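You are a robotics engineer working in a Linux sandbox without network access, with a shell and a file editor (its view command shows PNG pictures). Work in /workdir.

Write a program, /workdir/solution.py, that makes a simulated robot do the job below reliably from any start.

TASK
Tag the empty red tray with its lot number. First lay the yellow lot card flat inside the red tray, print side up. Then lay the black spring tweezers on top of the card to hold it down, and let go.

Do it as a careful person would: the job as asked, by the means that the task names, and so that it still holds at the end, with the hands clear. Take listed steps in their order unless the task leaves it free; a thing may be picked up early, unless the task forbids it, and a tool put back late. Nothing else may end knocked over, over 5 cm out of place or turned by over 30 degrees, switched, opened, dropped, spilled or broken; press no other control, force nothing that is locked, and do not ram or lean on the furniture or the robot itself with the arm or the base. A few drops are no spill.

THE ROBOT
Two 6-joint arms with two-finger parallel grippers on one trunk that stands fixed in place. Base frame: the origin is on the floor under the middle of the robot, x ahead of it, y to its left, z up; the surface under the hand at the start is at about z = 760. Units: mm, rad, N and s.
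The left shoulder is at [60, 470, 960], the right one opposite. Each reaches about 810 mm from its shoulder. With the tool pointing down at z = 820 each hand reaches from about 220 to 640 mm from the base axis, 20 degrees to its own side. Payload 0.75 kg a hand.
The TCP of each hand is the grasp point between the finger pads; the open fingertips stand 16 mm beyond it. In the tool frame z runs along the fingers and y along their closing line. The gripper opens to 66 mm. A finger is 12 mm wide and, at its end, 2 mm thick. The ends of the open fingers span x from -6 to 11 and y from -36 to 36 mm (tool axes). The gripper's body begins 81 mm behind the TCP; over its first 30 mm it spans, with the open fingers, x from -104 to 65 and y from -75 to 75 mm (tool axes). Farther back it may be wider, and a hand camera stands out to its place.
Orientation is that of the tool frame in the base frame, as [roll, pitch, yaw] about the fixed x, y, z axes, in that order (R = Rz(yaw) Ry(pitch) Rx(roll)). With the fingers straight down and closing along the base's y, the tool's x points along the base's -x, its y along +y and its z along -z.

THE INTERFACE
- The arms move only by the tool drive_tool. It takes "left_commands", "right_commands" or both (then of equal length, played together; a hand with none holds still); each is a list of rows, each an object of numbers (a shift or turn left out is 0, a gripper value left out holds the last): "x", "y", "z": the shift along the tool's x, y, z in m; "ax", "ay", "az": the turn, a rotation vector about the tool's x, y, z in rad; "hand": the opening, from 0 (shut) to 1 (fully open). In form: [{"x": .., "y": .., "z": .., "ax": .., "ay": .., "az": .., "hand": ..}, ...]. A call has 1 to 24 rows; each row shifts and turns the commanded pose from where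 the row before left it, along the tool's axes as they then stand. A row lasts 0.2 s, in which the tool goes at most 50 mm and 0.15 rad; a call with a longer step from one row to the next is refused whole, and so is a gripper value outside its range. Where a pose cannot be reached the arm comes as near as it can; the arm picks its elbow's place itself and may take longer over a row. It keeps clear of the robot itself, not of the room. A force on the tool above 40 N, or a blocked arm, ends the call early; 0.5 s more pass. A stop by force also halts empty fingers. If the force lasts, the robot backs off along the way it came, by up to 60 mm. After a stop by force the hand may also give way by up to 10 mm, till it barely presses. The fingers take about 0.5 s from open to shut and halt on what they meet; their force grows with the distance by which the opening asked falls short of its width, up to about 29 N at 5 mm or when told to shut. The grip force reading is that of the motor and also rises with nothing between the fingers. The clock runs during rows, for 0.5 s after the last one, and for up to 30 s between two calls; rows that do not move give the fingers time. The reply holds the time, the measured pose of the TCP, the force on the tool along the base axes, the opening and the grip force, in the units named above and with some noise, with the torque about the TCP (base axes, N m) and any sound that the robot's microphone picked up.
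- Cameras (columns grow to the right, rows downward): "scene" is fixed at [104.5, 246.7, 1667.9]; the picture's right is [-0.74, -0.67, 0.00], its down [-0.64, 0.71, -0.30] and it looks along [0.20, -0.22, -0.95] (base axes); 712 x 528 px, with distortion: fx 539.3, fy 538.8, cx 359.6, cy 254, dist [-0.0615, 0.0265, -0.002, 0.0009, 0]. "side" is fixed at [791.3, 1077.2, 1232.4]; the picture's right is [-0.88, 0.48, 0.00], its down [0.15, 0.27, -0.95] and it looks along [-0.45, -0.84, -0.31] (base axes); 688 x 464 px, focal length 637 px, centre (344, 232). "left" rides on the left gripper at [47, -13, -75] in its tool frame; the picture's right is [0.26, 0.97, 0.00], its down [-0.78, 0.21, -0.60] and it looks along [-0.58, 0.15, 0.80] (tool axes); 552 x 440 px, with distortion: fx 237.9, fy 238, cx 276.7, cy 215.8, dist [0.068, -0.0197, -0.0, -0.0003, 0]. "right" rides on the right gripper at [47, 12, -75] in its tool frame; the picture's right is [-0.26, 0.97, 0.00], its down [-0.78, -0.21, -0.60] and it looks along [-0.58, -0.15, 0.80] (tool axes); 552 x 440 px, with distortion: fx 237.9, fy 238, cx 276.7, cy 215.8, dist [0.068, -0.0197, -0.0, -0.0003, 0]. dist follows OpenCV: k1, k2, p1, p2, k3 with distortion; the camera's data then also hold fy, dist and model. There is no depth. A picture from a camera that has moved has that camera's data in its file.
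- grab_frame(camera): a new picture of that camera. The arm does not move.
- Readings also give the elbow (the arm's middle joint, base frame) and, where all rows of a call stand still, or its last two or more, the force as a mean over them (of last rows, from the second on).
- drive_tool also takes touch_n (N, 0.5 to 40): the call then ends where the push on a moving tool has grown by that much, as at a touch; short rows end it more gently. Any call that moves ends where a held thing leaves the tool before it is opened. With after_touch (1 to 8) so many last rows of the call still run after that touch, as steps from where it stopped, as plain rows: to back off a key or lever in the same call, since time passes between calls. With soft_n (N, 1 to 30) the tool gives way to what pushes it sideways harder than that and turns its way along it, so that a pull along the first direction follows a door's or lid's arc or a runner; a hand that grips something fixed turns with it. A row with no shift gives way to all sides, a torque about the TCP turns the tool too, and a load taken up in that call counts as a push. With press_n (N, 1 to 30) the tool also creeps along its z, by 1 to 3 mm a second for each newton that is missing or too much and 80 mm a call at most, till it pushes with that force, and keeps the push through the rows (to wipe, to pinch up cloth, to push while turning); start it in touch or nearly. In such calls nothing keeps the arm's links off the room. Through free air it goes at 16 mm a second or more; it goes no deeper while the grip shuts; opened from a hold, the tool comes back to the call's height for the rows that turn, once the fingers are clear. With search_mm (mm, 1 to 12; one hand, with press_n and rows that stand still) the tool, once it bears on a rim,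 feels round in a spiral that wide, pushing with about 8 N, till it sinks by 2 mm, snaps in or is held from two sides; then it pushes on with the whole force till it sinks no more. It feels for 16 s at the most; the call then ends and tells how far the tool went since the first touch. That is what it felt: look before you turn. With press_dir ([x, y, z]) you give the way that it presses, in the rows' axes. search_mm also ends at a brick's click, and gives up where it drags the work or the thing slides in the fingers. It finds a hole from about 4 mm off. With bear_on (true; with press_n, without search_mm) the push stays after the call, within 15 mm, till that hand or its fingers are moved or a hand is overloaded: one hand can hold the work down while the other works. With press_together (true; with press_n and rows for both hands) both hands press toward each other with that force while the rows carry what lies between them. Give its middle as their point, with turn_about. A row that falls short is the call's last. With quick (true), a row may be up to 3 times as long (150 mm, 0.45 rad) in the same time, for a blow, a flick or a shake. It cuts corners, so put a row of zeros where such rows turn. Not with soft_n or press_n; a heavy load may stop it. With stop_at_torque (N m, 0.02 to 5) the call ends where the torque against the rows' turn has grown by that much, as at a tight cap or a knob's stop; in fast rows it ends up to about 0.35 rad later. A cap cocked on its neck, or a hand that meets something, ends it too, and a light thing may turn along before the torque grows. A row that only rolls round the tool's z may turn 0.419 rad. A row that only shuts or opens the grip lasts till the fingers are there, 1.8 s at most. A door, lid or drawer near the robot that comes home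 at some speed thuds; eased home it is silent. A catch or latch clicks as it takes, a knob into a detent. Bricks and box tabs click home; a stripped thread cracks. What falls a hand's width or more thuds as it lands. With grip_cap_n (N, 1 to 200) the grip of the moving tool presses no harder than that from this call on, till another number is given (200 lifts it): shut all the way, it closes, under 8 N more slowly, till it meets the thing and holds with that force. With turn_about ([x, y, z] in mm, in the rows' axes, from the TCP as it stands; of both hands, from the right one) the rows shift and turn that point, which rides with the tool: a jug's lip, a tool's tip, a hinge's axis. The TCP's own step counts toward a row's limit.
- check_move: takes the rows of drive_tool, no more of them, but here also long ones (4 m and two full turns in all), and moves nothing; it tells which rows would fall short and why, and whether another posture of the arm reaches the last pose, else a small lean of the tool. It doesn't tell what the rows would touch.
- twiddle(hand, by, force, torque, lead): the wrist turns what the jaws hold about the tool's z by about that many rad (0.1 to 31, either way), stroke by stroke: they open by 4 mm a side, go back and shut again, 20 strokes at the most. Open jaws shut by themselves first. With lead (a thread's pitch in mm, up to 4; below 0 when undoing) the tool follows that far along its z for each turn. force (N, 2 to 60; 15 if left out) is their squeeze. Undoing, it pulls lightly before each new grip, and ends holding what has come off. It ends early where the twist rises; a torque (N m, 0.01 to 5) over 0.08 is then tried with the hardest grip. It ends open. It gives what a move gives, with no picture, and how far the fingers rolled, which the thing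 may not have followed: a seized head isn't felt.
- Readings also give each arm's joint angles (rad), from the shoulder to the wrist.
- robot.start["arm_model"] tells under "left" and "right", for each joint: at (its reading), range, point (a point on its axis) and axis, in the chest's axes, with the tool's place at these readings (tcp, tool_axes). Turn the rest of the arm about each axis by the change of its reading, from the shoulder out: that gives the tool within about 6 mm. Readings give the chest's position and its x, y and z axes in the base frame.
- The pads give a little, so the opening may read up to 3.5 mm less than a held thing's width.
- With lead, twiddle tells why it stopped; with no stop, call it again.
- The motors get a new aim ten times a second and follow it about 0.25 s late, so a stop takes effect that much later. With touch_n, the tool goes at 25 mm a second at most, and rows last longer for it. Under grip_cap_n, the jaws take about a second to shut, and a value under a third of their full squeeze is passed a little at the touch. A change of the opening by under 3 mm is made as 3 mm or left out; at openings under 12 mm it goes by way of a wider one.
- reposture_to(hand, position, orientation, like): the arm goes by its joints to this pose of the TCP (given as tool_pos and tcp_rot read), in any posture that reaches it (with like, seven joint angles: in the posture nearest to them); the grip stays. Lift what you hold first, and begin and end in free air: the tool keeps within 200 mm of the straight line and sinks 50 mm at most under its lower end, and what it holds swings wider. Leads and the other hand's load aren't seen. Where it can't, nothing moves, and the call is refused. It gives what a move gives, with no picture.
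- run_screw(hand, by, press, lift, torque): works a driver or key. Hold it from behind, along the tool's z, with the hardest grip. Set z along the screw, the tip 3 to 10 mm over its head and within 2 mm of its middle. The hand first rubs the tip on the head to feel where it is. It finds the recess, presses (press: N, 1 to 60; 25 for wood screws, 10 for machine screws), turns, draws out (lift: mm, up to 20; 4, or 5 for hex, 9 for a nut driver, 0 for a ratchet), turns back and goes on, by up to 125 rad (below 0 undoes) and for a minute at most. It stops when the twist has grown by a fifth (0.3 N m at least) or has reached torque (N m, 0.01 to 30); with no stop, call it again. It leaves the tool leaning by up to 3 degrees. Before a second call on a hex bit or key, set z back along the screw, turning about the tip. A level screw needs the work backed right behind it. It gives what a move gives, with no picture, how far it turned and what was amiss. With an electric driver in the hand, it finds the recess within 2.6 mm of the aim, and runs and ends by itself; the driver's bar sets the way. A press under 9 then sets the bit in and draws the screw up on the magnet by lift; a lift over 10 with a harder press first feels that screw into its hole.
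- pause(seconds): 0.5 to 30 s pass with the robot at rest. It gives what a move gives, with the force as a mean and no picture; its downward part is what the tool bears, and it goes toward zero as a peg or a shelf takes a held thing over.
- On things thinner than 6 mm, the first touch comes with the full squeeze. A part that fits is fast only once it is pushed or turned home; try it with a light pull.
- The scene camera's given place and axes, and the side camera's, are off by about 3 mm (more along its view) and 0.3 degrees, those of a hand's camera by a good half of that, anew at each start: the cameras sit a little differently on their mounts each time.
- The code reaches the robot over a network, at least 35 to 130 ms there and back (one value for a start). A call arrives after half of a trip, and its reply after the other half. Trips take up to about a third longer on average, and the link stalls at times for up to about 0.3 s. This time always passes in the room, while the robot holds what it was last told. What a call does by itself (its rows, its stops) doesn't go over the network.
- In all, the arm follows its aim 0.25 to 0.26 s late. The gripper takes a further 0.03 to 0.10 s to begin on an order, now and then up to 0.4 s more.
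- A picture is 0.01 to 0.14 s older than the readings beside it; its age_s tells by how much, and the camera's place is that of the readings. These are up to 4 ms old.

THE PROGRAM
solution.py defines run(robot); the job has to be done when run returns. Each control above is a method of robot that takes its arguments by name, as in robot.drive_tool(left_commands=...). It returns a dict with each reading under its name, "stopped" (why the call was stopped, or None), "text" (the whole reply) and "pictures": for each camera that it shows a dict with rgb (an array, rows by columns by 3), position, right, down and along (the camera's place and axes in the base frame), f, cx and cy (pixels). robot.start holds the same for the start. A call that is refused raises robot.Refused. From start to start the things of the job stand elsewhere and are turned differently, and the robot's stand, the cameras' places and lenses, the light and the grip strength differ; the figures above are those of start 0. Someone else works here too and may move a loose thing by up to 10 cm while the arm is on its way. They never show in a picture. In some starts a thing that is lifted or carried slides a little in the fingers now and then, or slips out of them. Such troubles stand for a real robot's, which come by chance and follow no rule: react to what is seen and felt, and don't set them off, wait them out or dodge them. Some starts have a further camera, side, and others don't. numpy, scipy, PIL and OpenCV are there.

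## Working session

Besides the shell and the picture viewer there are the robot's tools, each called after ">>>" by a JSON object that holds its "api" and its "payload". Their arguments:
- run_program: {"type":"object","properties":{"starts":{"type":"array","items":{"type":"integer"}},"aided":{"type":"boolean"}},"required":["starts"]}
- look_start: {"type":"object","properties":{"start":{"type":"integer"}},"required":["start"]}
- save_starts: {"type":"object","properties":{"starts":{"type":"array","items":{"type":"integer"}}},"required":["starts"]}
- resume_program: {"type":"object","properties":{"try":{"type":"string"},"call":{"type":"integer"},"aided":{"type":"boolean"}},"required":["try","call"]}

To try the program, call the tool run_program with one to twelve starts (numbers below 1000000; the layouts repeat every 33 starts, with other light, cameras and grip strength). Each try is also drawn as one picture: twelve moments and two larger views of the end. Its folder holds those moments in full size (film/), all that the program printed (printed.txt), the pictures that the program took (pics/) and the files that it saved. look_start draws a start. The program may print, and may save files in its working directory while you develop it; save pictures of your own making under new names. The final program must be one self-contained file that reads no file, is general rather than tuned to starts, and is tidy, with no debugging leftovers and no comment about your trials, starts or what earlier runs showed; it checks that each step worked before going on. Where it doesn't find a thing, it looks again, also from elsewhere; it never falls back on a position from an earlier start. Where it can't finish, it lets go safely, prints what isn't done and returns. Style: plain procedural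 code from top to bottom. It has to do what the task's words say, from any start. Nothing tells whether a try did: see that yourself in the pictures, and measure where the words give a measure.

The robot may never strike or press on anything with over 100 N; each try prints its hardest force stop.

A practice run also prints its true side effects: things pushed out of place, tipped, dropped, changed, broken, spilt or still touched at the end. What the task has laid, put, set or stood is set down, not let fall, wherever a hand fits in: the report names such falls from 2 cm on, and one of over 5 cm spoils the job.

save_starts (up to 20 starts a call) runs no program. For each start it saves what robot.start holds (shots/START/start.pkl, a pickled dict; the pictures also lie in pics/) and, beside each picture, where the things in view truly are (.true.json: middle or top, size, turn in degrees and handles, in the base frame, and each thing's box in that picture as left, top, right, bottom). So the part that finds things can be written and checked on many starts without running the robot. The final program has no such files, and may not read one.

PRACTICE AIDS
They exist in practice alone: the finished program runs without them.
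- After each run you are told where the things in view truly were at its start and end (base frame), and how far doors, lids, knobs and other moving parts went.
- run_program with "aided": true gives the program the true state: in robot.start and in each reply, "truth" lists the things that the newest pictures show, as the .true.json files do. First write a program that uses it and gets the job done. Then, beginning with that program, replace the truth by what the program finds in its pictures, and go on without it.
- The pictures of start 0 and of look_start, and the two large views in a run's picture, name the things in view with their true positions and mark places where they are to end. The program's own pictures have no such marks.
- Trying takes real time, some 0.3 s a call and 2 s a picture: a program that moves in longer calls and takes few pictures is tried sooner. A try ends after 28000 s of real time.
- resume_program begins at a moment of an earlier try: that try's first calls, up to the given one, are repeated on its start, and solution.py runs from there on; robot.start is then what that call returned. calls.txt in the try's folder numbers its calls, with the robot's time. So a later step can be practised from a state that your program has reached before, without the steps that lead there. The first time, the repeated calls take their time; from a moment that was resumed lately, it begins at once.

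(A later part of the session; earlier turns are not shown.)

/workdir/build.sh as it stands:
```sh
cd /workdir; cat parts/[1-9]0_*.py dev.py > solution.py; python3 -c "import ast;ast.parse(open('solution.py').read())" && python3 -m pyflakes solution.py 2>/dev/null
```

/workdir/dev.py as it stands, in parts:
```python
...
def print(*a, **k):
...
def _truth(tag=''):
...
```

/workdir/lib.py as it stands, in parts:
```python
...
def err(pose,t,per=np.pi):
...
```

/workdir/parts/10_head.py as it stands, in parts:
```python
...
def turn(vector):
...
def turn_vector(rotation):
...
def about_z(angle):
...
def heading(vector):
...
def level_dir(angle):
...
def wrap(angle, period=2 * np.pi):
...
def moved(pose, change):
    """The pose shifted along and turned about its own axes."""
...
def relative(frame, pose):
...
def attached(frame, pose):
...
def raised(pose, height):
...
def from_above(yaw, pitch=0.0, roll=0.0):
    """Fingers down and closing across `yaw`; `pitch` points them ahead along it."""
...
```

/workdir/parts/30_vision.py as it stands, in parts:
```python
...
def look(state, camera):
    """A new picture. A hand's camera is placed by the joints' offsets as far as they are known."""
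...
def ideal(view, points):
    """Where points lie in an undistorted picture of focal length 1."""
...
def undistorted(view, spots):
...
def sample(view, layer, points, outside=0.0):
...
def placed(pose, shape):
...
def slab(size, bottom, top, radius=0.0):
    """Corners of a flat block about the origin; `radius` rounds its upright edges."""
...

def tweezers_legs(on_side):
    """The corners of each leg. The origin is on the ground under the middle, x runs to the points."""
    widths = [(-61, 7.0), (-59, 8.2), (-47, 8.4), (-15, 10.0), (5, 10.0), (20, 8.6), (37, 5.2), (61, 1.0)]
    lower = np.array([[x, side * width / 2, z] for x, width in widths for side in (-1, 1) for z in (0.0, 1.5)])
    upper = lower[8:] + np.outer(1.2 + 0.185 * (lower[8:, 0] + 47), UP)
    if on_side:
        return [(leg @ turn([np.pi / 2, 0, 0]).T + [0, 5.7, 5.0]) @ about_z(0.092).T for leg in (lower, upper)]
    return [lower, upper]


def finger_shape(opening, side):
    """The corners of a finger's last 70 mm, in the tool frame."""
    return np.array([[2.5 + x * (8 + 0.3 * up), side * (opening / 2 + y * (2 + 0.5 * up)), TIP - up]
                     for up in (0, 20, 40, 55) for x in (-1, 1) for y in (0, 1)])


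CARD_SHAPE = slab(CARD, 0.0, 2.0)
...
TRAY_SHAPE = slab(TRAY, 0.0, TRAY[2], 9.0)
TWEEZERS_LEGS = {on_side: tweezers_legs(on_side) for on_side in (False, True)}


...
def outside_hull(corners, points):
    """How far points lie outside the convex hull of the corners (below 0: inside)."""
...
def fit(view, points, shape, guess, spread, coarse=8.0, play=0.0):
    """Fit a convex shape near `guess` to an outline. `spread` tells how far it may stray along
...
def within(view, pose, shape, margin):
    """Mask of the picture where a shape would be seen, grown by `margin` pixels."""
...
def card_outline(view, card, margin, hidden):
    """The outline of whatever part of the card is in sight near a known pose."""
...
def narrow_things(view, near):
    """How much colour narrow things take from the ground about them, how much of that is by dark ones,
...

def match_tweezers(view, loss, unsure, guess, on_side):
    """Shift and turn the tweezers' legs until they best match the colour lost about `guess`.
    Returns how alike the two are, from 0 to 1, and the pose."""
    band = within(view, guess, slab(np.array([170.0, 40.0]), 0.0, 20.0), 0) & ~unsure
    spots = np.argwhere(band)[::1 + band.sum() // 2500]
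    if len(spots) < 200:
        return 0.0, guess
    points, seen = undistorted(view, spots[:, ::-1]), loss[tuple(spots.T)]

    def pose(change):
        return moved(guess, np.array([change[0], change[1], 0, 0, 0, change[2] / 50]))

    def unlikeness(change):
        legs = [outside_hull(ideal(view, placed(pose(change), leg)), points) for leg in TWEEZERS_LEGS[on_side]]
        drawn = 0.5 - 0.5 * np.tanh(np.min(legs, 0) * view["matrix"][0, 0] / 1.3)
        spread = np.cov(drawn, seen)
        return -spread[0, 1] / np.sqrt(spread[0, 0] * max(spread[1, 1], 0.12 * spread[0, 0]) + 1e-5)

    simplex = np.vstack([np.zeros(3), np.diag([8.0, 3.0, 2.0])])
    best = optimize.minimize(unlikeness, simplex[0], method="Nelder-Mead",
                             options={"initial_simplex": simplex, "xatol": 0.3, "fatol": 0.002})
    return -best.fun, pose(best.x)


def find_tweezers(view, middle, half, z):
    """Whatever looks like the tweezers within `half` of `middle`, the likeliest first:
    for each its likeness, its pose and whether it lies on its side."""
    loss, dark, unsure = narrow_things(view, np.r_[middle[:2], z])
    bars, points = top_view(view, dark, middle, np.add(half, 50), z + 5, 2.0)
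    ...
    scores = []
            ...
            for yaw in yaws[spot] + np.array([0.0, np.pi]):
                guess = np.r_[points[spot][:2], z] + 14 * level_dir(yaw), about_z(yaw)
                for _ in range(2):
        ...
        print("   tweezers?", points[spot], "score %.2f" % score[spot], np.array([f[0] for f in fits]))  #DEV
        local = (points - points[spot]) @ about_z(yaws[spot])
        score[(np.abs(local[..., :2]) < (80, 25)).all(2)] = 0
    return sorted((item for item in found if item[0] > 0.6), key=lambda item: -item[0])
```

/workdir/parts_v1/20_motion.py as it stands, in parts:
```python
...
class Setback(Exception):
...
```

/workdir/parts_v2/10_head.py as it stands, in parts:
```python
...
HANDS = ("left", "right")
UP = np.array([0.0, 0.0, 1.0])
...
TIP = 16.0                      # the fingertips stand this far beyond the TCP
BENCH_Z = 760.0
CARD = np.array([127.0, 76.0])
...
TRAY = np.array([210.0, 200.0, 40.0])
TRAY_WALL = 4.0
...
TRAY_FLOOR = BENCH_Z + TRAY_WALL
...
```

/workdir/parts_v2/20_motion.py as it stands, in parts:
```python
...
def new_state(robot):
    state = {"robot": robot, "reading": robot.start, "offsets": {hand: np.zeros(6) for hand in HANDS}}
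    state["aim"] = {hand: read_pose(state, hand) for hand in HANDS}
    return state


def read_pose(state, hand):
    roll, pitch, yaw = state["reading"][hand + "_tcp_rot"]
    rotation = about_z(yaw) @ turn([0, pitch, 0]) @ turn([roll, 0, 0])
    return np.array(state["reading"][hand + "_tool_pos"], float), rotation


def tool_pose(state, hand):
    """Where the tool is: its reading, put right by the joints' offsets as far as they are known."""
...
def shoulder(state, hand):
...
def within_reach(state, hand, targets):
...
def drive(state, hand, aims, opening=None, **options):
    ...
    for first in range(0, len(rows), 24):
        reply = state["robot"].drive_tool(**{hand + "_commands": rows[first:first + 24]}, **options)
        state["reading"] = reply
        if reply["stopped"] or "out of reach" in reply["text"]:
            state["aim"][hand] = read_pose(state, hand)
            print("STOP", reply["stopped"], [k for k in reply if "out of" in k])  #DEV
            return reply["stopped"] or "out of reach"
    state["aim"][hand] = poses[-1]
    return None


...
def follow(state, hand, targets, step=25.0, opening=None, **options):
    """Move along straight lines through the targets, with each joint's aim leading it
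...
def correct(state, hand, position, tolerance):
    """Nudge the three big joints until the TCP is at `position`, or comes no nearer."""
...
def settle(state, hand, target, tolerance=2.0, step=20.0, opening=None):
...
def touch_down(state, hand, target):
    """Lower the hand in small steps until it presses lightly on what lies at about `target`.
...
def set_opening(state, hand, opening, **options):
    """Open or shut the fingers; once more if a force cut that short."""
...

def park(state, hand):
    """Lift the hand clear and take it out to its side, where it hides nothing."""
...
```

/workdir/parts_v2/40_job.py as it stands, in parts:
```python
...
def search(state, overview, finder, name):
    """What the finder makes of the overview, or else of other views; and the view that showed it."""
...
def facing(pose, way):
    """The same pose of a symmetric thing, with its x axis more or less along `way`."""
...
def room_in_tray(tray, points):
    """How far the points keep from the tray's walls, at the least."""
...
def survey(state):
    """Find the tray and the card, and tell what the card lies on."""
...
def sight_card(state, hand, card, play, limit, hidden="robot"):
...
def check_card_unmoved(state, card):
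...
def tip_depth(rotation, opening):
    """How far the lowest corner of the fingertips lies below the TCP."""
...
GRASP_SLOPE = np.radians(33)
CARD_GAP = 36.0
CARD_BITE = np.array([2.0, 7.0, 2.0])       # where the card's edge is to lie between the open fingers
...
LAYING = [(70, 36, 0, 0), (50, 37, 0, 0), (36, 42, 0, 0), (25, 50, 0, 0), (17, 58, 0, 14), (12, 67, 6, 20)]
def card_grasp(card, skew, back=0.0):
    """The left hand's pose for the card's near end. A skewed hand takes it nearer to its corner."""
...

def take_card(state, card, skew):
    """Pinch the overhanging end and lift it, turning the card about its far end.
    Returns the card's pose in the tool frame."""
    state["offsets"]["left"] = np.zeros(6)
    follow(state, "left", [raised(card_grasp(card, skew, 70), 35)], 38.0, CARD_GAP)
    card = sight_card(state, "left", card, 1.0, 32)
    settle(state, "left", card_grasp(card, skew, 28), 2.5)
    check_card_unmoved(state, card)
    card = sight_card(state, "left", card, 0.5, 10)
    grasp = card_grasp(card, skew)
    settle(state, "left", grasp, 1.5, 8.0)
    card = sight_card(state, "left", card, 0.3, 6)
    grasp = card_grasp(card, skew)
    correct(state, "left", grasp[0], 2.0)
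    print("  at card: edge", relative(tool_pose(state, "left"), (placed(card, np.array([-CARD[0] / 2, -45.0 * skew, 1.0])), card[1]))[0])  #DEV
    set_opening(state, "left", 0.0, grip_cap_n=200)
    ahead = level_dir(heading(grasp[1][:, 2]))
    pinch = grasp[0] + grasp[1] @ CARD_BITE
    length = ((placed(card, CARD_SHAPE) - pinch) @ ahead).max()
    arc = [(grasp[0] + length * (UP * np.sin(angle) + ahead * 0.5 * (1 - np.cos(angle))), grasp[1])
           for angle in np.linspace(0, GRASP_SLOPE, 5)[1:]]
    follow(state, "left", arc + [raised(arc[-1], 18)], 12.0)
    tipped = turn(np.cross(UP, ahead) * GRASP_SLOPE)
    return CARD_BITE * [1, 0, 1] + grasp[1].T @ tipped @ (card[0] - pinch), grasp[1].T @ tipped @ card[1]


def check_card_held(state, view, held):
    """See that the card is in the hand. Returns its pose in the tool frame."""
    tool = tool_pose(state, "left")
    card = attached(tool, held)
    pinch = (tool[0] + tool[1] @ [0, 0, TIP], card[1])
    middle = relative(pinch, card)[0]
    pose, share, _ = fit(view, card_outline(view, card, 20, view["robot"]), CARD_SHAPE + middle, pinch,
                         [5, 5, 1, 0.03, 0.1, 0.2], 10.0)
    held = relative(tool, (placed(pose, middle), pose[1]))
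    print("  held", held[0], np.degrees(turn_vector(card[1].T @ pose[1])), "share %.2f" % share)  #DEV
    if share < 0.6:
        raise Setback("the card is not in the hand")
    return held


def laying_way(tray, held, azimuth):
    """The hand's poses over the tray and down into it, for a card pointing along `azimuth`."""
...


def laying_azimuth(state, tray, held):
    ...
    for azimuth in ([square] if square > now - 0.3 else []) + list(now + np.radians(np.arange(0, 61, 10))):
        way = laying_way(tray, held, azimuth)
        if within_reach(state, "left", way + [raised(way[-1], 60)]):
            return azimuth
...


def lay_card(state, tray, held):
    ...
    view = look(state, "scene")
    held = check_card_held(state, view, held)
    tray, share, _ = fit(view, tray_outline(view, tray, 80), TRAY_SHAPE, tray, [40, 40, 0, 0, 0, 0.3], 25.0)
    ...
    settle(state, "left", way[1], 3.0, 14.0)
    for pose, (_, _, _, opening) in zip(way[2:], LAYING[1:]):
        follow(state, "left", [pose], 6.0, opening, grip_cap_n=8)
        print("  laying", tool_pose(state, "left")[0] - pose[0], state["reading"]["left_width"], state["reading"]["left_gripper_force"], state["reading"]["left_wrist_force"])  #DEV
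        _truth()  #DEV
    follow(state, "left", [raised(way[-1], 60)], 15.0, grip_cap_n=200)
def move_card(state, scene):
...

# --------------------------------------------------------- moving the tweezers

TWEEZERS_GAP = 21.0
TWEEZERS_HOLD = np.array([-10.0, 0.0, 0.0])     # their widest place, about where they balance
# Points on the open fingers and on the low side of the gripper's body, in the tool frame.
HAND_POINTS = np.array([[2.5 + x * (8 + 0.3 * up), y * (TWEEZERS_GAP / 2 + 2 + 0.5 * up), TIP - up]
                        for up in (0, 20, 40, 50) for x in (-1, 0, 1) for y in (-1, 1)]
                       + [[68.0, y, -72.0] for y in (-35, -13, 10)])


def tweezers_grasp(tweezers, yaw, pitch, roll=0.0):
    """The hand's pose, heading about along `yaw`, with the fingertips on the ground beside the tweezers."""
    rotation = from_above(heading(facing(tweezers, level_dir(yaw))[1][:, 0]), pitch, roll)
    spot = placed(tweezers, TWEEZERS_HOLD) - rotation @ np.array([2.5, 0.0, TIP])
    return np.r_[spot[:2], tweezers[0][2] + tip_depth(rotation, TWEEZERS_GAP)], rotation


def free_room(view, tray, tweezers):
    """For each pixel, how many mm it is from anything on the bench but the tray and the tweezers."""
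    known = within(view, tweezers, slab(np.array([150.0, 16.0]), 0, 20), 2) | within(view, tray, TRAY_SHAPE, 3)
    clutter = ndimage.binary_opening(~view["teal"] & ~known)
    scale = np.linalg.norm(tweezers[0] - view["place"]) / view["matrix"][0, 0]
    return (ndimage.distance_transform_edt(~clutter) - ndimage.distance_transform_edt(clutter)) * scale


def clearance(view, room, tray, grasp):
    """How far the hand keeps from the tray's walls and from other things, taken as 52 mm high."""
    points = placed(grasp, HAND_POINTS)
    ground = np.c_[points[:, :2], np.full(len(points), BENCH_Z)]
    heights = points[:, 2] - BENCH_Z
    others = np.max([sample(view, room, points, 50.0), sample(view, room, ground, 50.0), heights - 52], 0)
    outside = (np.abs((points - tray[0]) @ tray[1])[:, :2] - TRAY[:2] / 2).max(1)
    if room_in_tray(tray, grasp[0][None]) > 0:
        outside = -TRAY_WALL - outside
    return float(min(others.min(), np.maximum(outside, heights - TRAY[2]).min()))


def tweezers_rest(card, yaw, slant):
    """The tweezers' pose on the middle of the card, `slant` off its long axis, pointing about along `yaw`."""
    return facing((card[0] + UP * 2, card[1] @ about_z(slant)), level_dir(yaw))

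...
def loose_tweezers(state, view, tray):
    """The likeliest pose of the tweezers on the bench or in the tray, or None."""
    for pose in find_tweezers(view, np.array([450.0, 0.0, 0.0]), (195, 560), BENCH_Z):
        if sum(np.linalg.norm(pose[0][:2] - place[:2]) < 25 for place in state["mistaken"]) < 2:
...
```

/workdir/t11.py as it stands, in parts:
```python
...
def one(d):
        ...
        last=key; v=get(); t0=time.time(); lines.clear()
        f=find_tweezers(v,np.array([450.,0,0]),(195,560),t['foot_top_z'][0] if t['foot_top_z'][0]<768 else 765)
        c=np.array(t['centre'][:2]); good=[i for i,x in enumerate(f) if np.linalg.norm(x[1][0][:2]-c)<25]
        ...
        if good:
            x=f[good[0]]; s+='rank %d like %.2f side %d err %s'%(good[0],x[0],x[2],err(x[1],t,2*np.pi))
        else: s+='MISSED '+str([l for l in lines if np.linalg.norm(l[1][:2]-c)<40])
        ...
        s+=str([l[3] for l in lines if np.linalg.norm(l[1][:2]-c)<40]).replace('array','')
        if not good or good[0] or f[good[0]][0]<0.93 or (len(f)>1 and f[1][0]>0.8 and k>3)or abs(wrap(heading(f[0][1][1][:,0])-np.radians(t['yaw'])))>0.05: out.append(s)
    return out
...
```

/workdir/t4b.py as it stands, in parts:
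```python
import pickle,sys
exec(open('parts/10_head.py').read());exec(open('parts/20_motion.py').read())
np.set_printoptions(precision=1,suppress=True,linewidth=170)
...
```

```bash
cd /workdir; python3 - <<'E'
p='parts/30_vision.py'; s=open(p).read()
a=s.index('def tweezers_legs'); b=s.index('def finger_shape')
s=s[:a]+'''def tweezers_legs(on_side, lean):
    """The corners of each leg. The origin is on the ground under the middle, x runs to the points;
    `lean` raises the points, or below 0 the other end, as on the tray's rim."""
    widths = [(-61, 7.0), (-59, 8.2), (-47, 8.4), (-15, 10.0), (5, 10.0), (20, 8.6), (37, 5.2), (61, 1.0)]
    lower = np.array([[x, side * width / 2, z] for x, width in widths for side in (-1, 1) for z in (0.0, 1.5)])
    legs = [lower, lower[8:] + np.outer(1.2 + 0.185 * (lower[8:, 0] + 47), UP)]
    if on_side:
        legs = [(leg @ turn([np.pi / 2, 0, 0]).T + [0, 5.7, 5.0]) @ about_z(0.092).T for leg in legs]
    return [leg @ turn([0, lean, 0]) + UP * 61 * abs(np.sin(lean)) for leg in legs]


'''+s[b:]
s=s.replace("TWEEZERS_LEGS = {on_side: tweezers_legs(on_side) for on_side in (False, True)}\n","")
s=s.replace("The corners of a finger's last 70 mm, in the tool frame.","Points on the last 55 mm of a finger, in the tool frame.")
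a=s.index('def match_tweezers'); b=s.index('def find_tweezers')
s=s[:a]+'''def match_tweezers(view, loss, unsure, guess):
    """Shift, turn and lean the tweezers until their legs best match the colour lost about `guess`.
    Tweezers are told by their pose, on_side, lean and the likeness of that match, from 0 to 1."""
    legs = np.vstack(tweezers_legs(guess["on_side"], guess["lean"]))
    band = within(view, guess["pose"], np.vstack([legs + corner for corner in slab(np.array([48, 30]), 0, 0)]), 0)
    spots = np.argwhere(band & ~unsure)[::1 + band.sum() // 2500]
    if len(spots) < 200:
        return dict(guess, likeness=0.0)
    points, seen = undistorted(view, spots[:, ::-1]), loss[tuple(spots.T)]

    def changed(change):
        pose = moved(guess["pose"], np.array([change[0], change[1], 0, 0, 0, change[2] / 50]))
        return dict(guess, pose=pose, lean=np.clip(guess["lean"] + change[3] / 50, -0.6, 0.6))

    def unlikeness(change):
        tweezers = changed(change)
        outside = [outside_hull(ideal(view, placed(tweezers["pose"], leg)), points)
                   for leg in tweezers_legs(tweezers["on_side"], tweezers["lean"])]
        spread = np.cov(0.5 - 0.5 * np.tanh(np.min(outside, 0) * view["matrix"][0, 0] / 1.3), seen)
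        likeness = spread[0, 1] / np.sqrt(spread[0, 0] * max(spread[1, 1], 0.12 * spread[0, 0]) + 1e-5)
        return 0.12 * abs(tweezers["lean"]) - likeness

    simplex = np.vstack([np.zeros(4), np.diag([8.0, 3.0, 2.0, 6.0])])
    best = optimize.minimize(unlikeness, simplex[0], method="Nelder-Mead",
                             options={"initial_simplex": simplex, "xatol": 0.5, "fatol": 0.002})
    return dict(changed(best.x), likeness=-best.fun)


'''+s[b:]
s=s.replace('''    """Whatever looks like the tweezers within `half` of `middle`, the likeliest first:
    for each its likeness, its pose and whether it lies on its side."""''','''    """Whatever looks like the tweezers within `half` of `middle`, the likeliest first."""''')
a=s.index('                guess = np.r_[points[spot][:2], z] + 14'); b=s.index('        local = (points - points[spot])')
s=s[:a]+'''                pose = np.r_[points[spot][:2], z] + 14 * level_dir(yaw), about_z(yaw)
                rough = match_tweezers(view, loss, unsure, {"pose": pose, "on_side": on_side, "lean": 0.0})
                fits.append(match_tweezers(view, loss, unsure, rough))
        found.append(max(fits, key=lambda tweezers: tweezers["likeness"]))
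        print("   tweezers?", points[spot], "score %.2f" % score[spot], np.array([f["likeness"] for f in fits]), "lean %.2f" % found[-1]["lean"])  #DEV
'''+s[b:]
s=s.replace('''    return sorted((item for item in found if item[0] > 0.6), key=lambda item: -item[0])''','''    found.sort(key=lambda tweezers: -tweezers["likeness"])
    return [tweezers for tweezers in found if tweezers["likeness"] > 0.6]''')
open(p,'w').write(s)

p='parts/20_motion.py'; s=open(p).read()
s=s.replace('''    state = {"robot": robot, "reading": robot.start, "offsets": {hand: np.zeros(6) for hand in HANDS}}
''','''    state = {
        "robot": robot,
        "reading": robot.start,
        "offsets": {hand: np.zeros(6) for hand in HANDS},     # what the joints' readings are off by
        "empty grip": None,     # the left hand's grip force when shut on nothing
        "put back": None,       # how to set down what the left hand holds
        "mistaken": [],         # places where the tweezers seemed to be, but were not
        "drags": 0,
        "laid": False,          # whether the tweezers have been set down on the card
    }
''')
s=s.replace('''        reply = state["robot"].drive_tool(**{hand + "_commands": rows[first:first + 24]}, **options)
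        state["reading"] = reply
        if reply["stopped"] or "out of reach" in reply["text"]:
''','''        try:
            reply = state["robot"].drive_tool(**{hand + "_commands": rows[first:first + 24]}, **options)
        except state["robot"].Refused as refusal:
            raise Setback("a move was refused: %s" % refusal)
        state["reading"] = reply
        if reply["stopped"] or "out of reach" in reply["text"]:
''')
s=s.replace('''def park(state, hand):''','''def holding(state):
    """Whether the left hand, shut with its full force, has something between its fingers."""
    reading = state["reading"]
    return reading["left_gripper_force"] > 1.15 * state["empty grip"] or 0.7 < reading["left_width"] < 15


def park(state, hand):''')
open(p,'w').write(s)

p='parts/40_job.py'; s=open(p).read()
a=s.index('# --------------------------------------------------------- moving the tweezers')
s=s[:a]+'''# --------------------------------------------------------- moving the tweezers

# Flat tweezers are held where the sprung leg stands high, so that it lies deep between the fingers;
# tweezers on their side are held where they balance. The other places serve beside a wall.
HOLDS = {False: (14.0, -10.0, -35.0), True: (-10.0, 14.0, -35.0)}
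TWEEZERS_GAP = {False: 21.0, True: 28.0}
CARRY_HEIGHT = TRAY[2] + 15
CAMERA_POINTS = np.array([[68.0, y, -72.0] for y in (-35, -13, 10)])


def tweezers_grip(hold, gap, yaw, pitch, roll):
    """The hand's pose in the tweezers' frame, with the fingertips on the ground on both sides of them."""
    rotation = from_above(yaw, pitch, roll)
    spot = np.array([hold, 0.0, 0.0]) - rotation @ np.array([2.5, 0.0, TIP])
    return np.r_[spot[:2], tip_depth(rotation, gap)], rotation


def free_room(view, tray, pose):
    """For each pixel, how many mm it is from anything on the bench but the tray and the tweezers."""
    known = within(view, pose, slab(np.array([150.0, 26.0]), 0, 20), 2) | within(view, tray, TRAY_SHAPE, 3)
    clutter = ndimage.binary_opening(~view["teal"] & ~known)
    scale = np.linalg.norm(pose[0] - view["place"]) / view["matrix"][0, 0]
    return (ndimage.distance_transform_edt(~clutter) - ndimage.distance_transform_edt(clutter)) * scale


def clearance(view, room, tray, grasp, gap):
    """How far the hand keeps from the tray's walls and from other things, taken as 52 mm high."""
    points = placed(grasp, np.vstack([finger_shape(gap, -1), finger_shape(gap, 1), CAMERA_POINTS]))
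    ground = np.c_[points[:, :2], np.full(len(points), BENCH_Z)]
    heights = points[:, 2] - BENCH_Z
    others = np.max([sample(view, room, points, 50.0), sample(view, room, ground, 50.0), heights - 52], 0)
    outside = (np.abs((points - tray[0]) @ tray[1])[:, :2] - TRAY[:2] / 2).max(1)
    if room_in_tray(tray, placed(grasp, UP * TIP)[None]) > -TRAY_WALL / 2:
        outside = -TRAY_WALL - outside
    return float(min(others.min(), np.maximum(outside, heights - TRAY[2] - 2).min()))


def tweezers_rest(state, card, pose, grip):
    """How the tweezers are to lie on the card, in its frame, for the least turn that the arm can make; or None."""
    grasp = attached(pose, grip)
    rests = [(abs(wrap(heading(card[1][:, 0]) + way + slant - heading(pose[1][:, 0]))) + 6 * abs(slant), way + slant)
             for way in (0.0, np.pi) for slant in (0.0, 0.35, -0.35)]
    for _, yaw in sorted(rests):
        rest = 2.0 * UP, about_z(yaw)
        release = attached(attached(card, rest), grip)
        if within_reach(state, "left", [raised(grasp, 110), grasp, raised(release, 70), release]):
            return rest
    return None


def plan_tweezers(state, view, tray, card, tweezers):
    """How the left hand is to take the tweezers, and where to: on the card, or first a little way
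    across the bench where the hand has to lean away from something to get at them."""
    pose, gap = tweezers["pose"], TWEEZERS_GAP[tweezers["on_side"]]
    room = free_room(view, tray, pose)
    outward = heading(pose[0] - shoulder(state, "left")) - heading(pose[1][:, 0])
    plans = []
    for rank, hold in enumerate(HOLDS[tweezers["on_side"]]):
        for yaw in (0.0, np.pi):
            for pitch in np.radians([0, 14, 27]):
                for roll in np.radians([0, 10, -10, 18, -18, 26, -26]):
                    grip = tweezers_grip(hold, gap, yaw, pitch, roll)
                    clear = clearance(view, room, tray, attached(pose, grip), gap)
                    cost = (2 * max(0.0, 5 - clear) + 7 * rank + 12 * abs(roll) + 8 * pitch
                            + 0.5 * abs(wrap(yaw - outward)))
                    plans.append((cost, clear, hold, yaw, pitch, roll))
    for cost, clear, hold, yaw, pitch, roll in sorted(plans):
        if clear < -6:
            continue
        grip = tweezers_grip(hold, gap, yaw, pitch, roll)
        plan = {"grip": grip, "gap": gap, "rest": tweezers_rest(state, card, pose, grip), "drag": None}
        if plan["rest"] is None:
            continue
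        if roll and state["drags"] < 2 and abs(tweezers["lean"]) < 0.15:
            upright = tweezers_grip(hold, gap, yaw, pitch, 0.0)
            shifts = [np.array([0.0, -np.sign(grip[1][1, 2]) * far, 0, 0, 0, 0]) for far in (20, 30, 40)]
            gains = [min(14.0, clearance(view, room, tray, attached(moved(pose, shift), upright), gap)) for shift in shifts]
            if max(gains) > 5:
                plan["drag"] = shifts[int(np.argmax(gains))]
        print("plan %.1f clear %.1f hold %d" % (cost, clear, hold), np.degrees([yaw, pitch, roll, heading(plan["rest"][1][:, 0])]), plan["drag"], tweezers["on_side"], "lean %.2f" % tweezers["lean"])  #DEV
        return plan
    raise Setback("the hand cannot get at the tweezers")


def take_tweezers(state, tweezers, plan, squeeze):
    """Come down round the tweezers, looking on the way, and pinch them. Returns the hand's pose there."""
    grip, axis, ground = plan["grip"], tweezers["pose"][1][:, 0], tweezers["pose"][0][2]
    state["drags"] += 0  #DEV
    follow(state, "left", [raised(attached(tweezers["pose"], grip), 110)], 40.0, 50.0, grip_cap_n=200)
    found = [seen for seen in find_tweezers(look(state, "left"), tweezers["pose"][0], (45, 45), ground)
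             if abs(seen["pose"][1][:, 0] @ axis) > 0.93]
    if not found:
        state["mistaken"].append(tweezers["pose"][0])
        raise Setback("the tweezers are not where they seemed to be")
    print("  tweezers found", relative(tweezers["pose"], found[0]["pose"])[0], found[0]["pose"][1][:, 0] @ axis, found[0]["on_side"])  #DEV
    tweezers = found[0]
    for height in (62.0, 26.0):
        settle(state, "left", raised(attached(facing(tweezers["pose"], axis), grip), height), 3.0, 15.0, plan["gap"])
        view = look(state, "left")
        loss, _, unsure = narrow_things(view, tweezers["pose"][0])
        seen = match_tweezers(view, loss, unsure, tweezers)
        print("  tweezers seen", relative(tweezers["pose"], seen["pose"])[0], "likeness %.2f lean %.2f" % (seen["likeness"], seen["lean"]))  #DEV
        if seen["likeness"] < 0.5 or abs(relative(tweezers["pose"], seen["pose"])[0][1]) > 10:
            raise Setback("the tweezers are no longer where they were")
        tweezers = seen
    grasp = attached(facing(tweezers["pose"], axis), grip)
    touch_down(state, "left", grasp)
    set_opening(state, "left", 0.0, grip_cap_n=squeeze)
    print("tweezers width", state["reading"]["left_width"], tool_pose(state, "left")[0] - grasp[0])  #DEV
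    _truth("taken")  #DEV
    return np.r_[grasp[0][:2], tool_pose(state, "left")[0][2]], grasp[1]


def release_tweezers(state, gap):
    set_opening(state, "left", gap + 3)
    state["put back"] = None
    follow(state, "left", [raised(tool_pose(state, "left"), 25), raised(tool_pose(state, "left"), 80)], 15.0)


def set_tweezers_down(state, release, gap):
    """Come down from above until the tweezers or the fingertips touch, let go and lift the hand."""
    pose = tool_pose(state, "left")
    if np.linalg.norm(pose[0][:2] - release[0][:2]) > 25:
        follow(state, "left", [raised(pose, max(0.0, release[0][2] + CARRY_HEIGHT - pose[0][2])),
                               raised(release, CARRY_HEIGHT)])
    settle(state, "left", raised(release, 20), 5.0, 15.0)
    touch_down(state, "left", release)
    _truth("set")  #DEV
    if not holding(state):
        raise Setback("the tweezers have slipped from the hand")
    release_tweezers(state, gap)


def drag_tweezers(state, tweezers, plan):
    state["drags"] += 1
    grasp = take_tweezers(state, tweezers, plan, 8)
    state["put back"] = lambda: release_tweezers(state, plan["gap"])
    shift = tweezers["pose"][1] @ plan["drag"][:3]
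    follow(state, "left", [raised(grasp, 2.0), (grasp[0] + shift + 2.0 * UP, grasp[1])], 6.0)
    release_tweezers(state, plan["gap"])


def lay_tweezers(state, card, tweezers, plan):
    """Take the tweezers, carry them just over the tray's rim and set them down on the card."""
    grasp = take_tweezers(state, tweezers, plan, 200)
    state["put back"] = lambda: set_tweezers_down(state, grasp, plan["gap"])
    follow(state, "left", [raised(grasp, 20), raised(grasp, CARRY_HEIGHT)], 15.0)
    if not holding(state):
        raise Setback("the tweezers are not in the hand")
    release = attached(attached(card, plan["rest"]), plan["grip"])
    height = grasp[0][2] - tweezers["pose"][0][2] + BENCH_Z + CARRY_HEIGHT
    follow(state, "left", [(np.r_[release[0][:2], height], release[1])])
    _truth("carried")  #DEV
    if not holding(state):
        raise Setback("the tweezers have slipped from the hand")
    card = sight_card(state, "left", card, 0.5, 22, "grey")
    set_tweezers_down(state, attached(attached(card, plan["rest"]), plan["grip"]), plan["gap"])
    state["laid"] = True


def tweezers_on_card(view, card):
    return any((np.abs(relative(card, tweezers["pose"])[0][:2]) < CARD / 2 - (35, 12)).all()
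               and abs(tweezers["lean"]) < 0.15 and tweezers["likeness"] > 0.68
               for tweezers in find_tweezers(view, card[0], (70, 70), TRAY_FLOOR + 2))


def loose_tweezers(state, view, tray):
    """The likeliest tweezers on the bench or in the tray, or None."""
    for tweezers in find_tweezers(view, np.array([450.0, 0.0, 0.0]), (215, 560), BENCH_Z):
        middle, rotation = tweezers["pose"]
        if sum(np.linalg.norm(middle[:2] - place[:2]) < 25 for place in state["mistaken"]) < 2:
            z = TRAY_FLOOR + 1 if room_in_tray(tray, middle[None]) > 0 else BENCH_Z
            ray = middle - view["place"]
            return dict(tweezers, pose=(view["place"] + ray * (z - view["place"][2]) / ray[2], rotation))
    return None


def move_tweezers(state, scene):
    tray, card = scene["tray"], scene["card"]
    state["laid"] = False
    tweezers, view = search(state, scene["view"], lambda view: loose_tweezers(state, view, tray), "the tweezers")
    plan = plan_tweezers(state, view, tray, card, tweezers)
    if plan["drag"] is None:
        lay_tweezers(state, card, tweezers, plan)
    else:
        drag_tweezers(state, tweezers, plan)


# --------------------------------------------------------------------- the job

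def let_go(state):
    """Set down whatever may still be in the hand."""
    for _ in range(3):
        try:
            if state["put back"] and (holding(state) or state["reading"]["left_width"] > 0.7):
                state["put back"]()
            break
        except Setback as setback:
            print("Setback:", setback)
    state["put back"] = None


def feel_empty_grip(state):
    set_opening(state, "left", 0.0, grip_cap_n=200)
    state["empty grip"] = state["reading"]["left_gripper_force"]
    print("empty grip", state["empty grip"], state["reading"]["left_width"])  #DEV


def run(robot):
    state = new_state(robot)
    missing = "the card is not in the tray"
    for _ in range(12):
        try:
            scene = survey(state)
            if state["empty grip"] is None:
                feel_empty_grip(state)
            if scene["on"] != "tray":
                missing = "the card is not in the tray, and the tweezers are not on it"
                move_card(state, scene)
            elif not (state["laid"] and tweezers_on_card(scene["view"], scene["card"])):
                missing = "the tweezers have not been laid on the card"
                move_tweezers(state, scene)
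            else:
                print("The card lies in the tray and the tweezers lie on it.")
                return
        except Setback as setback:
            print("Setback:", setback)
            let_go(state)
    for hand in HANDS:
        try:
            park(state, hand)
        except Setback as setback:
            print("Setback:", setback)
    print("Not done: %s." % missing)
'''
s=s.replace('    state["drags"] += 0  #DEV\n','')

# ---- the card: put back, hold check
a=s.index('def take_card'); b=s.index('def laying_way')
s=s[:a]+'''def take_card(state, card, skew):
    """Pinch the overhanging end and lift it, turning the card about its far end.
    Returns the card's pose in the tool frame."""
    state["offsets"]["left"] = np.zeros(6)
    follow(state, "left", [raised(card_grasp(card, skew, 70), 35)], 38.0, CARD_GAP, grip_cap_n=200)
    card = sight_card(state, "left", card, 1.0, 32)
    settle(state, "left", card_grasp(card, skew, 28), 2.5)
    check_card_unmoved(state, card)
    card = sight_card(state, "left", card, 0.5, 10)
    settle(state, "left", card_grasp(card, skew), 1.5, 8.0)
    card = sight_card(state, "left", card, 0.3, 6)
    grasp = card_grasp(card, skew)
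    correct(state, "left", grasp[0], 2.0)
    print("  at card: edge", relative(tool_pose(state, "left"), (placed(card, np.array([-CARD[0] / 2, -45.0 * skew, 1.0])), card[1]))[0])  #DEV
    set_opening(state, "left", 0.0)
    if not holding(state):
        put_card_back(state, [grasp])
        raise Setback("the fingers have missed the card")
    ahead = level_dir(heading(grasp[1][:, 2]))
    pinch = grasp[0] + grasp[1] @ CARD_BITE
    length = ((placed(card, CARD_SHAPE) - pinch) @ ahead).max()
    arc = [(grasp[0] + length * (UP * np.sin(angle) + ahead * 0.5 * (1 - np.cos(angle))), grasp[1])
           for angle in np.linspace(0, GRASP_SLOPE, 5)]
    arc.append(raised(arc[-1], 18))
    state["put back"] = lambda: put_card_back(state, arc)
    follow(state, "left", arc[1:], 12.0)
    tipped = turn(np.cross(UP, ahead) * GRASP_SLOPE)
    return CARD_BITE * [1, 0, 1] + grasp[1].T @ tipped @ (card[0] - pinch), grasp[1].T @ tipped @ card[1]


def put_card_back(state, arc):
    """Go back along the arc on which the card was lifted, let go and draw the fingers off it."""
    pose = tool_pose(state, "left")
    if np.linalg.norm(pose[0][:2] - arc[-1][0][:2]) > 25:
        follow(state, "left", [raised(pose, max(0.0, arc[-1][0][2] - pose[0][2])), arc[-1]])
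    lower = [step for step in arc[:0:-1] if step[0][2] < tool_pose(state, "left")[0][2] + 3]
    follow(state, "left", lower + arc[:1], 10.0)
    set_opening(state, "left", CARD_GAP, grip_cap_n=200)
    state["put back"] = None
    follow(state, "left", [(arc[0][0] - 45 * level_dir(heading(arc[0][1][:, 2])) + 8 * UP, arc[0][1])], 10.0)


def card_in_hand(state, view, held):
    """The held card's pose in the tool frame, as the scene camera sees it if it can."""
    if not holding(state):
        raise Setback("the card has slipped from the hand")
    tool = tool_pose(state, "left")
    card = attached(tool, held)
    pinch = (tool[0] + tool[1] @ [0, 0, TIP], card[1])
    middle = relative(pinch, card)[0]
    pose, share, _ = fit(view, card_outline(view, card, 20, view["robot"]), CARD_SHAPE + middle, pinch,
                         [5, 5, 1, 0.03, 0.1, 0.2], 10.0)
    print("  held", relative(tool, (placed(pose, middle), pose[1]))[0], np.degrees(turn_vector(card[1].T @ pose[1])), "share %.2f" % share)  #DEV
    return relative(tool, (placed(pose, middle), pose[1])) if share > 0.6 else held


'''+s[b:]
s=s.replace("held = check_card_held(state, view, held)","held = card_in_hand(state, view, held)")
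s=s.replace('''    way = laying_way(tray, held, azimuth)
    print("lay"''','''    if share < 0.5:
        raise Setback("the tray is no longer where it was")
    way = laying_way(tray, held, azimuth)
    print("lay"''')
s=s.replace('''    for pose, (_, _, _, opening) in zip(way[2:], LAYING[1:]):
''','''    for pose, (_, _, _, opening) in zip(way[2:], LAYING[1:]):
        if opening:
            state["put back"] = None
''')
open(p,'w').write(s)
E
sh build.sh; python3 - <<'E'
s=open('/workdir/t11.py').read()
s=s.replace("        f=find_tweezers(v,np.array([450.,0,0]),(195,560),t['foot_top_z'][0] if t['foot_top_z'][0]<768 else 765)","        f=[(x['likeness'],x['pose'],x['on_side'],x['lean']) for x in find_tweezers(v,np.array([450.,0,0]),(215,560),t['foot_top_z'][0] if t['foot_top_z'][0]<768 else 765)]")
s=s.replace("err(x[1],t,2*np.pi))","err(x[1],t,2*np.pi))+' lean %.2f'%x[3]").replace("or f[good[0]][0]<0.93","or f[good[0]][0]<0.9 or abs(f[good[0]][3])>0.03")
open('/workdir/t11.py','w').write(s)
E
export OMP_NUM_THREADS=1 OPENBLAS_NUM_THREADS=1; time python3 t11.py 13 14 | cut -c1-180
```

```text
013_start2    52 tilt 89 z 1033 MISSED [] false  1.5s[]
013_start2    56 tilt 90 z 5 MISSED [] false 0.72(633,51) 1.3s[]
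014_start13   48 tilt 90 z 785 rank 0 like 0.83 side 1 err  -1.6   1.3   0.0    1.1  lean 0.00 false 0.66(387,63) 0.64(413,63) 0.63(239,371) 2.4s[([0.7 , 0.71, 0.6 , 0.83])]
014_start14   68 tilt  0 z 767 rank 0 like 0.96 side 0 err  -1.2  -3.1   0.0    0.3  lean 0.00 false 0.81(236,-169) 2.4s[([0.95, 0.96, 0.68, 0.64]), ([0.14, 0.12, 0.17, 0.15])]
014_start31   49 tilt 90 z 765 rank 0 like 0.84 side 1 err   1.8  -7.7   0.0   -4.7  lean -0.00 false  1.8s[([0.83, 0.8 , 0.84, 0.59])]
real	0m41.093s
user	1m18.699s
sys	0m1.230s
```

```bash
cd /workdir; python3 - <<'E'
p='parts/40_job.py'; s=open(p).read()
s=s.replace("(215, 560)","(195, 560)")
s=s.replace('''    state["put back"] = lambda: release_tweezers(state, plan["gap"])
''','')
a=s.index('def let_go')
s=s[:a]+'''def let_go(state):
    """Set down whatever may still be in the left hand."""
    if state["put back"] and holding(state):
        state["put back"]()
    elif state["reading"]["left_width"] < 15:
        set_opening(state, "left", 28.0, grip_cap_n=200)
    state["put back"] = None


def feel_empty_grip(state):
    set_opening(state, "left", 0.0, grip_cap_n=200)
    state["empty grip"] = state["reading"]["left_gripper_force"]
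    print("empty grip", state["empty grip"], state["reading"]["left_width"])  #DEV


def run(robot):
    state = new_state(robot)
    missing = "the card is not in the tray, and the tweezers are not on it"
    for _ in range(14):
        try:
            let_go(state)
            scene = survey(state)
            if state["empty grip"] is None:
                feel_empty_grip(state)
            if scene["on"] != "tray":
                move_card(state, scene)
            elif not (state["laid"] and tweezers_on_card(scene["view"], scene["card"])):
                missing = "the tweezers have not been laid on the card"
                move_tweezers(state, scene)
            else:
                print("The card lies in the tray and the tweezers lie on it.")
                return
        except Setback as setback:
            print("Setback:", setback)
    try:
        let_go(state)
        for hand in HANDS:
            park(state, hand)
    except Setback as setback:
        print("Setback:", setback)
    print("Not done: %s." % missing)
'''
open(p,'w').write(s)
E
sh build.sh
```

```text
(no output)
```

>>> {"api": "run_program", "payload": {"starts": [35,44,64,34,45,48], "aided": true}}

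```text
start 35: the program ran to its end; ended at 110 s after 66 calls; force stops 0; side effects: none; picture: runs/016_start35/film.png
truly, at the start (base frame, mm): lot 041 route card middle [420.0, -133.0, 827.0], turned -90.0 degrees; red reject tray top [400.0, 60.0, 764.0], turned -90.0 degrees; tweezers middle [351.0, 190.0, 761.0], turned -1.0 degrees; box of nitrile gloves middle [420.0, -193.0, 793.0], turned -90.0 degrees; bench lamp switch middle [542.0, -80.0, 1090.0], turned to 12.0 degrees (shut -12.0, open 12.0); red reject tray middle [400.0, 60.0, 780.0], turned -90.0 degrees; tweezer leg middle [348.0, 190.0, 770.0], turned to 10.6 degrees (shut 11.0, open 0.0); tare key middle [528.0, 110.0, 786.0], slid to -0.0 (shut 0.0, open 2.0); circuit board panel middle [540.0, -435.0, 769.0], turned 180.0 degrees; reject stamp middle [720.0, -60.0, 795.0], turned -90.0 degrees
truly, at the end (base frame, mm): lot 041 route card middle [400.0, 35.0, 765.0], turned -91.0 degrees; red reject tray top [400.0, 60.0, 764.0], turned -90.0 degrees; tweezers middle [401.0, 43.0, 767.0], turned 89.0 degrees; plastic separator sheet middle [430.0, -601.0, 800.0], turned -90.0 degrees; cardboard cover sheet middle [467.0, -571.0, 803.0], turned -90.0 degrees; plastic separator sheet middle [448.0, -605.0, 779.0], turned -90.0 degrees; circuit board panel middle [540.0, -435.0, 769.0], turned 180.0 degrees
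truly, parts that move: bench lamp switch turns from -12 (shut) to 12 (open) degrees: 12 at the start, 12 to 12 on the way, 12 at the end; tweezer leg turns from 11 (shut) to 0 (open) degrees: 10.6 at the start, 10.2 to 10.7 on the way, 10.6 at the end; tare key slides from 0 (shut) to 2 (open) mm: -0 at the start, -0 to -0 on the way, -0 at the end
The card lies in the tray and the tweezers lie on it.

start 44: the program ran to its end; ended at 134 s after 77 calls; force stops 0; side effects: none; picture: runs/016_start44/film.png
truly, at the start (base frame, mm): lot 041 route card middle [420.0, -83.0, 827.0], turned -90.0 degrees; red reject tray top [362.0, 130.0, 764.0], turned 7.0 degrees; tweezers middle [394.0, 268.0, 761.0], turned 1.0 degrees; tweezer leg middle [391.0, 268.0, 770.0], turned to 10.6 degrees (shut 11.0, open 0.0); red reject tray middle [362.0, 130.0, 780.0], turned 7.0 degrees; tare key middle [528.0, 160.0, 786.0], slid to -0.0 (shut 0.0, open 2.0); bench lamp switch middle [542.0, -30.0, 1090.0], turned to 12.0 degrees (shut -12.0, open 12.0); box of nitrile gloves middle [420.0, -143.0, 793.0], turned -90.0 degrees; bench scale middle [650.0, 240.0, 786.0], turned -90.0 degrees; pass stamp middle [720.0, 70.0, 795.0], turned -90.0 degrees; circuit board panel middle [365.0, -385.0, 769.0], turned 179.0 degrees; reject stamp middle [720.0, -10.0, 795.0], turned -90.0 degrees
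truly, at the end (base frame, mm): lot 041 route card middle [370.0, 111.0, 765.0], turned -82.0 degrees; red reject tray top [362.0, 130.0, 764.0], turned 7.0 degrees; tweezers middle [367.0, 110.0, 767.0], turned -82.0 degrees; plastic separator sheet middle [429.0, -551.0, 800.0], turned -90.0 degrees; cardboard cover sheet middle [466.0, -521.0, 803.0], turned -90.0 degrees; plastic separator sheet middle [448.0, -556.0, 779.0], turned -90.0 degrees; circuit board panel middle [365.0, -385.0, 769.0], turned 179.0 degrees
truly, parts that move: tweezer leg turns from 11 (shut) to 0 (open) degrees: 10.6 at the start, 10.5 to 10.6 on the way, 10.6 at the end; tare key slides from 0 (shut) to 2 (open) mm: -0 at the start, -0 to -0 on the way, -0 at the end; bench lamp switch turns from -12 (shut) to 12 (open) degrees: 12 at the start, 12 to 12 on the way, 12 at the end; top pedestal drawer slides from 0 (shut) to 455 (open) mm: 0 at the start, 0 to 0 on the way, 0 at the end
Setback: the card has been moved
The card lies in the tray and the tweezers lie on it.

start 64: the program ran to its end; ended at 108 s after 62 calls; force stops 0; side effects: none; picture: runs/016_start64/film.png
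truly, at the start (base frame, mm): lot 041 route card middle [420.0, -133.0, 827.0], turned -90.0 degrees; red reject tray top [347.0, 93.0, 764.0], turned -75.0 degrees; tweezers middle [392.0, 239.0, 761.0], turned 0.0 degrees; bench lamp switch middle [542.0, -80.0, 1090.0], turned to 12.0 degrees (shut -12.0, open 12.0); red reject tray middle [347.0, 93.0, 780.0], turned -75.0 degrees; box of nitrile gloves middle [420.0, -193.0, 793.0], turned -90.0 degrees; tweezer leg middle [389.0, 239.0, 770.0], turned to 10.6 degrees (shut 11.0, open 0.0); tare key middle [528.0, 110.0, 786.0], slid to -0.0 (shut 0.0, open 2.0); bench scale middle [650.0, 190.0, 786.0], turned -90.0 degrees
truly, at the end (base frame, mm): lot 041 route card middle [352.0, 64.0, 765.0], turned -73.0 degrees; red reject tray top [347.0, 93.0, 764.0], turned -75.0 degrees; tweezers middle [354.0, 53.0, 767.0], turned -72.0 degrees; plastic separator sheet middle [429.0, -601.0, 800.0], turned -90.0 degrees; cardboard cover sheet middle [466.0, -571.0, 803.0], turned -90.0 degrees; plastic separator sheet middle [448.0, -606.0, 779.0], turned -90.0 degrees; circuit board panel middle [540.0, -435.0, 769.0], turned 180.0 degrees
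truly, parts that move: bench lamp switch turns from -12 (shut) to 12 (open) degrees: 12 at the start, 12 to 12 on the way, 12 at the end; tweezer leg turns from 11 (shut) to 0 (open) degrees: 10.6 at the start, 7.6 to 10.6 on the way, 10.6 at the end; tare key slides from 0 (shut) to 2 (open) mm: -0 at the start, -0 to -0 on the way, -0 at the end
The card lies in the tray and the tweezers lie on it.

start 34: the program ran to its end; ended at 78 s after 47 calls; force stops 0; side effects: none; picture: runs/016_start34/film.png
truly, at the start (base frame, mm): lot 041 route card middle [420.0, -83.0, 827.0], turned -90.0 degrees; red reject tray top [353.0, 142.0, 764.0], turned 167.0 degrees; tweezers middle [469.0, 350.0, 761.0], turned 122.0 degrees; bench lamp switch middle [542.0, -30.0, 1090.0], turned to 12.0 degrees (shut -12.0, open 12.0); tweezer leg middle [471.0, 347.0, 770.0], turned to 10.6 degrees (shut 11.0, open 0.0); box of nitrile gloves middle [420.0, -143.0, 793.0], turned -90.0 degrees; tare key middle [528.0, 160.0, 786.0], slid to -0.0 (shut 0.0, open 2.0); red reject tray middle [353.0, 142.0, 780.0], turned 167.0 degrees; bench scale middle [650.0, 240.0, 786.0], turned -90.0 degrees; circuit board panel middle [365.0, -385.0, 769.0], turned 179.0 degrees; pass stamp middle [720.0, 70.0, 795.0], turned -90.0 degrees; circuit board panel middle [540.0, -385.0, 769.0], turned 180.0 degrees; reject stamp middle [720.0, -10.0, 795.0], turned -90.0 degrees
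truly, at the end (base frame, mm): lot 041 route card middle [349.0, 124.0, 765.0], turned -104.0 degrees; red reject tray top [353.0, 142.0, 764.0], turned 167.0 degrees; tweezers middle [352.0, 127.0, 767.0], turned 77.0 degrees; plastic separator sheet middle [430.0, -551.0, 800.0], turned -90.0 degrees; cardboard cover sheet middle [467.0, -521.0, 803.0], turned -90.0 degrees; plastic separator sheet middle [448.0, -555.0, 779.0], turned -90.0 degrees; circuit board panel middle [365.0, -385.0, 769.0], turned 179.0 degrees; circuit board panel middle [540.0, -385.0, 769.0], turned 180.0 degrees
truly, parts that move: bench lamp switch turns from -12 (shut) to 12 (open) degrees: 12 at the start, 12 to 12 on the way, 12 at the end; tweezer leg turns from 11 (shut) to 0 (open) degrees: 10.6 at the start, 10.6 to 10.6 on the way, 10.6 at the end; tare key slides from 0 (shut) to 2 (open) mm: -0 at the start, -0 to -0 on the way, -0 at the end; top pedestal drawer slides from 0 (shut) to 455 (open) mm: 0 at the start, 0 to 0 on the way, 0 at the end
The card lies in the tray and the tweezers lie on it.

start 45: the program ran to its end; ended at 113 s after 62 calls; force stops 0; side effects: none; picture: runs/016_start45/film.png
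truly, at the start (base frame, mm): lot 041 route card middle [420.0, -83.0, 827.0], turned -90.0 degrees; red reject tray top [386.0, 139.0, 764.0], turned 10.0 degrees; tweezers middle [495.0, 338.0, 761.0], turned 81.0 degrees; box of nitrile gloves middle [420.0, -143.0, 793.0], turned -90.0 degrees; bench lamp switch middle [542.0, -30.0, 1090.0], turned to 12.0 degrees (shut -12.0, open 12.0); red reject tray middle [386.0, 139.0, 780.0], turned 10.0 degrees; tare key middle [528.0, 160.0, 786.0], slid to -0.0 (shut 0.0, open 2.0); tweezer leg middle [495.0, 335.0, 770.0], turned to 10.6 degrees (shut 11.0, open 0.0); circuit board panel middle [540.0, -385.0, 769.0], turned 180.0 degrees; reject stamp middle [720.0, -10.0, 795.0], turned -90.0 degrees
truly, at the end (base frame, mm): lot 041 route card middle [395.0, 115.0, 765.0], turned -80.0 degrees; red reject tray top [386.0, 139.0, 764.0], turned 10.0 degrees; tweezers middle [393.0, 119.0, 767.0], turned 101.0 degrees; plastic separator sheet middle [430.0, -551.0, 800.0], turned -90.0 degrees; cardboard cover sheet middle [467.0, -521.0, 803.0], turned -90.0 degrees; plastic separator sheet middle [448.0, -555.0, 779.0], turned -90.0 degrees; circuit board panel middle [540.0, -385.0, 769.0], turned 180.0 degrees
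truly, parts that move: bench lamp switch turns from -12 (shut) to 12 (open) degrees: 12 at the start, 12 to 12 on the way, 12 at the end; tare key slides from 0 (shut) to 2 (open) mm: -0 at the start, -0 to -0 on the way, -0 at the end; tweezer leg turns from 11 (shut) to 0 (open) degrees: 10.6 at the start, 10.2 to 10.6 on the way, 10.6 at the end
The card lies in the tray and the tweezers lie on it.

start 48: the program ran to its end; ended at 86 s after 50 calls; force stops 0; side effects: none; picture: runs/016_start48/film.png
truly, at the start (base frame, mm): lot 041 route card middle [520.0, -183.0, 827.0], turned -90.0 degrees; red reject tray top [498.0, 1.0, 764.0], turned -9.0 degrees; tweezers middle [531.0, 208.0, 761.0], turned 94.0 degrees; bench lamp switch middle [642.0, -130.0, 1090.0], turned to 12.0 degrees (shut -12.0, open 12.0); box of nitrile gloves middle [520.0, -243.0, 793.0], turned -90.0 degrees; red reject tray middle [498.0, 1.0, 780.0], turned -9.0 degrees; tweezer leg middle [531.0, 204.0, 770.0], turned to 10.6 degrees (shut 11.0, open 0.0); circuit board panel middle [465.0, -485.0, 769.0], turned 179.0 degrees; tare key middle [628.0, 60.0, 786.0], slid to -0.0 (shut 0.0, open 2.0)
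truly, at the end (base frame, mm): lot 041 route card middle [510.0, -21.0, 765.0], turned -90.0 degrees; red reject tray top [498.0, 1.0, 764.0], turned -9.0 degrees; tweezers middle [506.0, -14.0, 767.0], turned 110.0 degrees; circuit board panel middle [465.0, -485.0, 769.0], turned 179.0 degrees; plastic separator sheet middle [529.0, -651.0, 800.0], turned -90.0 degrees; cardboard cover sheet middle [566.0, -621.0, 803.0], turned -90.0 degrees; plastic separator sheet middle [548.0, -656.0, 779.0], turned -90.0 degrees
truly, parts that move: bench lamp switch turns from -12 (shut) to 12 (open) degrees: 12 at the start, 12 to 12 on the way, 12 at the end; tweezer leg turns from 11 (shut) to 0 (open) degrees: 10.6 at the start, 10.1 to 10.6 on the way, 10.6 at the end; tare key slides from 0 (shut) to 2 (open) mm: -0 at the start, -0 to -0 on the way, -0 at the end; top pedestal drawer slides from 0 (shut) to 455 (open) mm: 0 at the start, 0 to 0 on the way, 0 at the end
The card lies in the tray and the tweezers lie on it.
```

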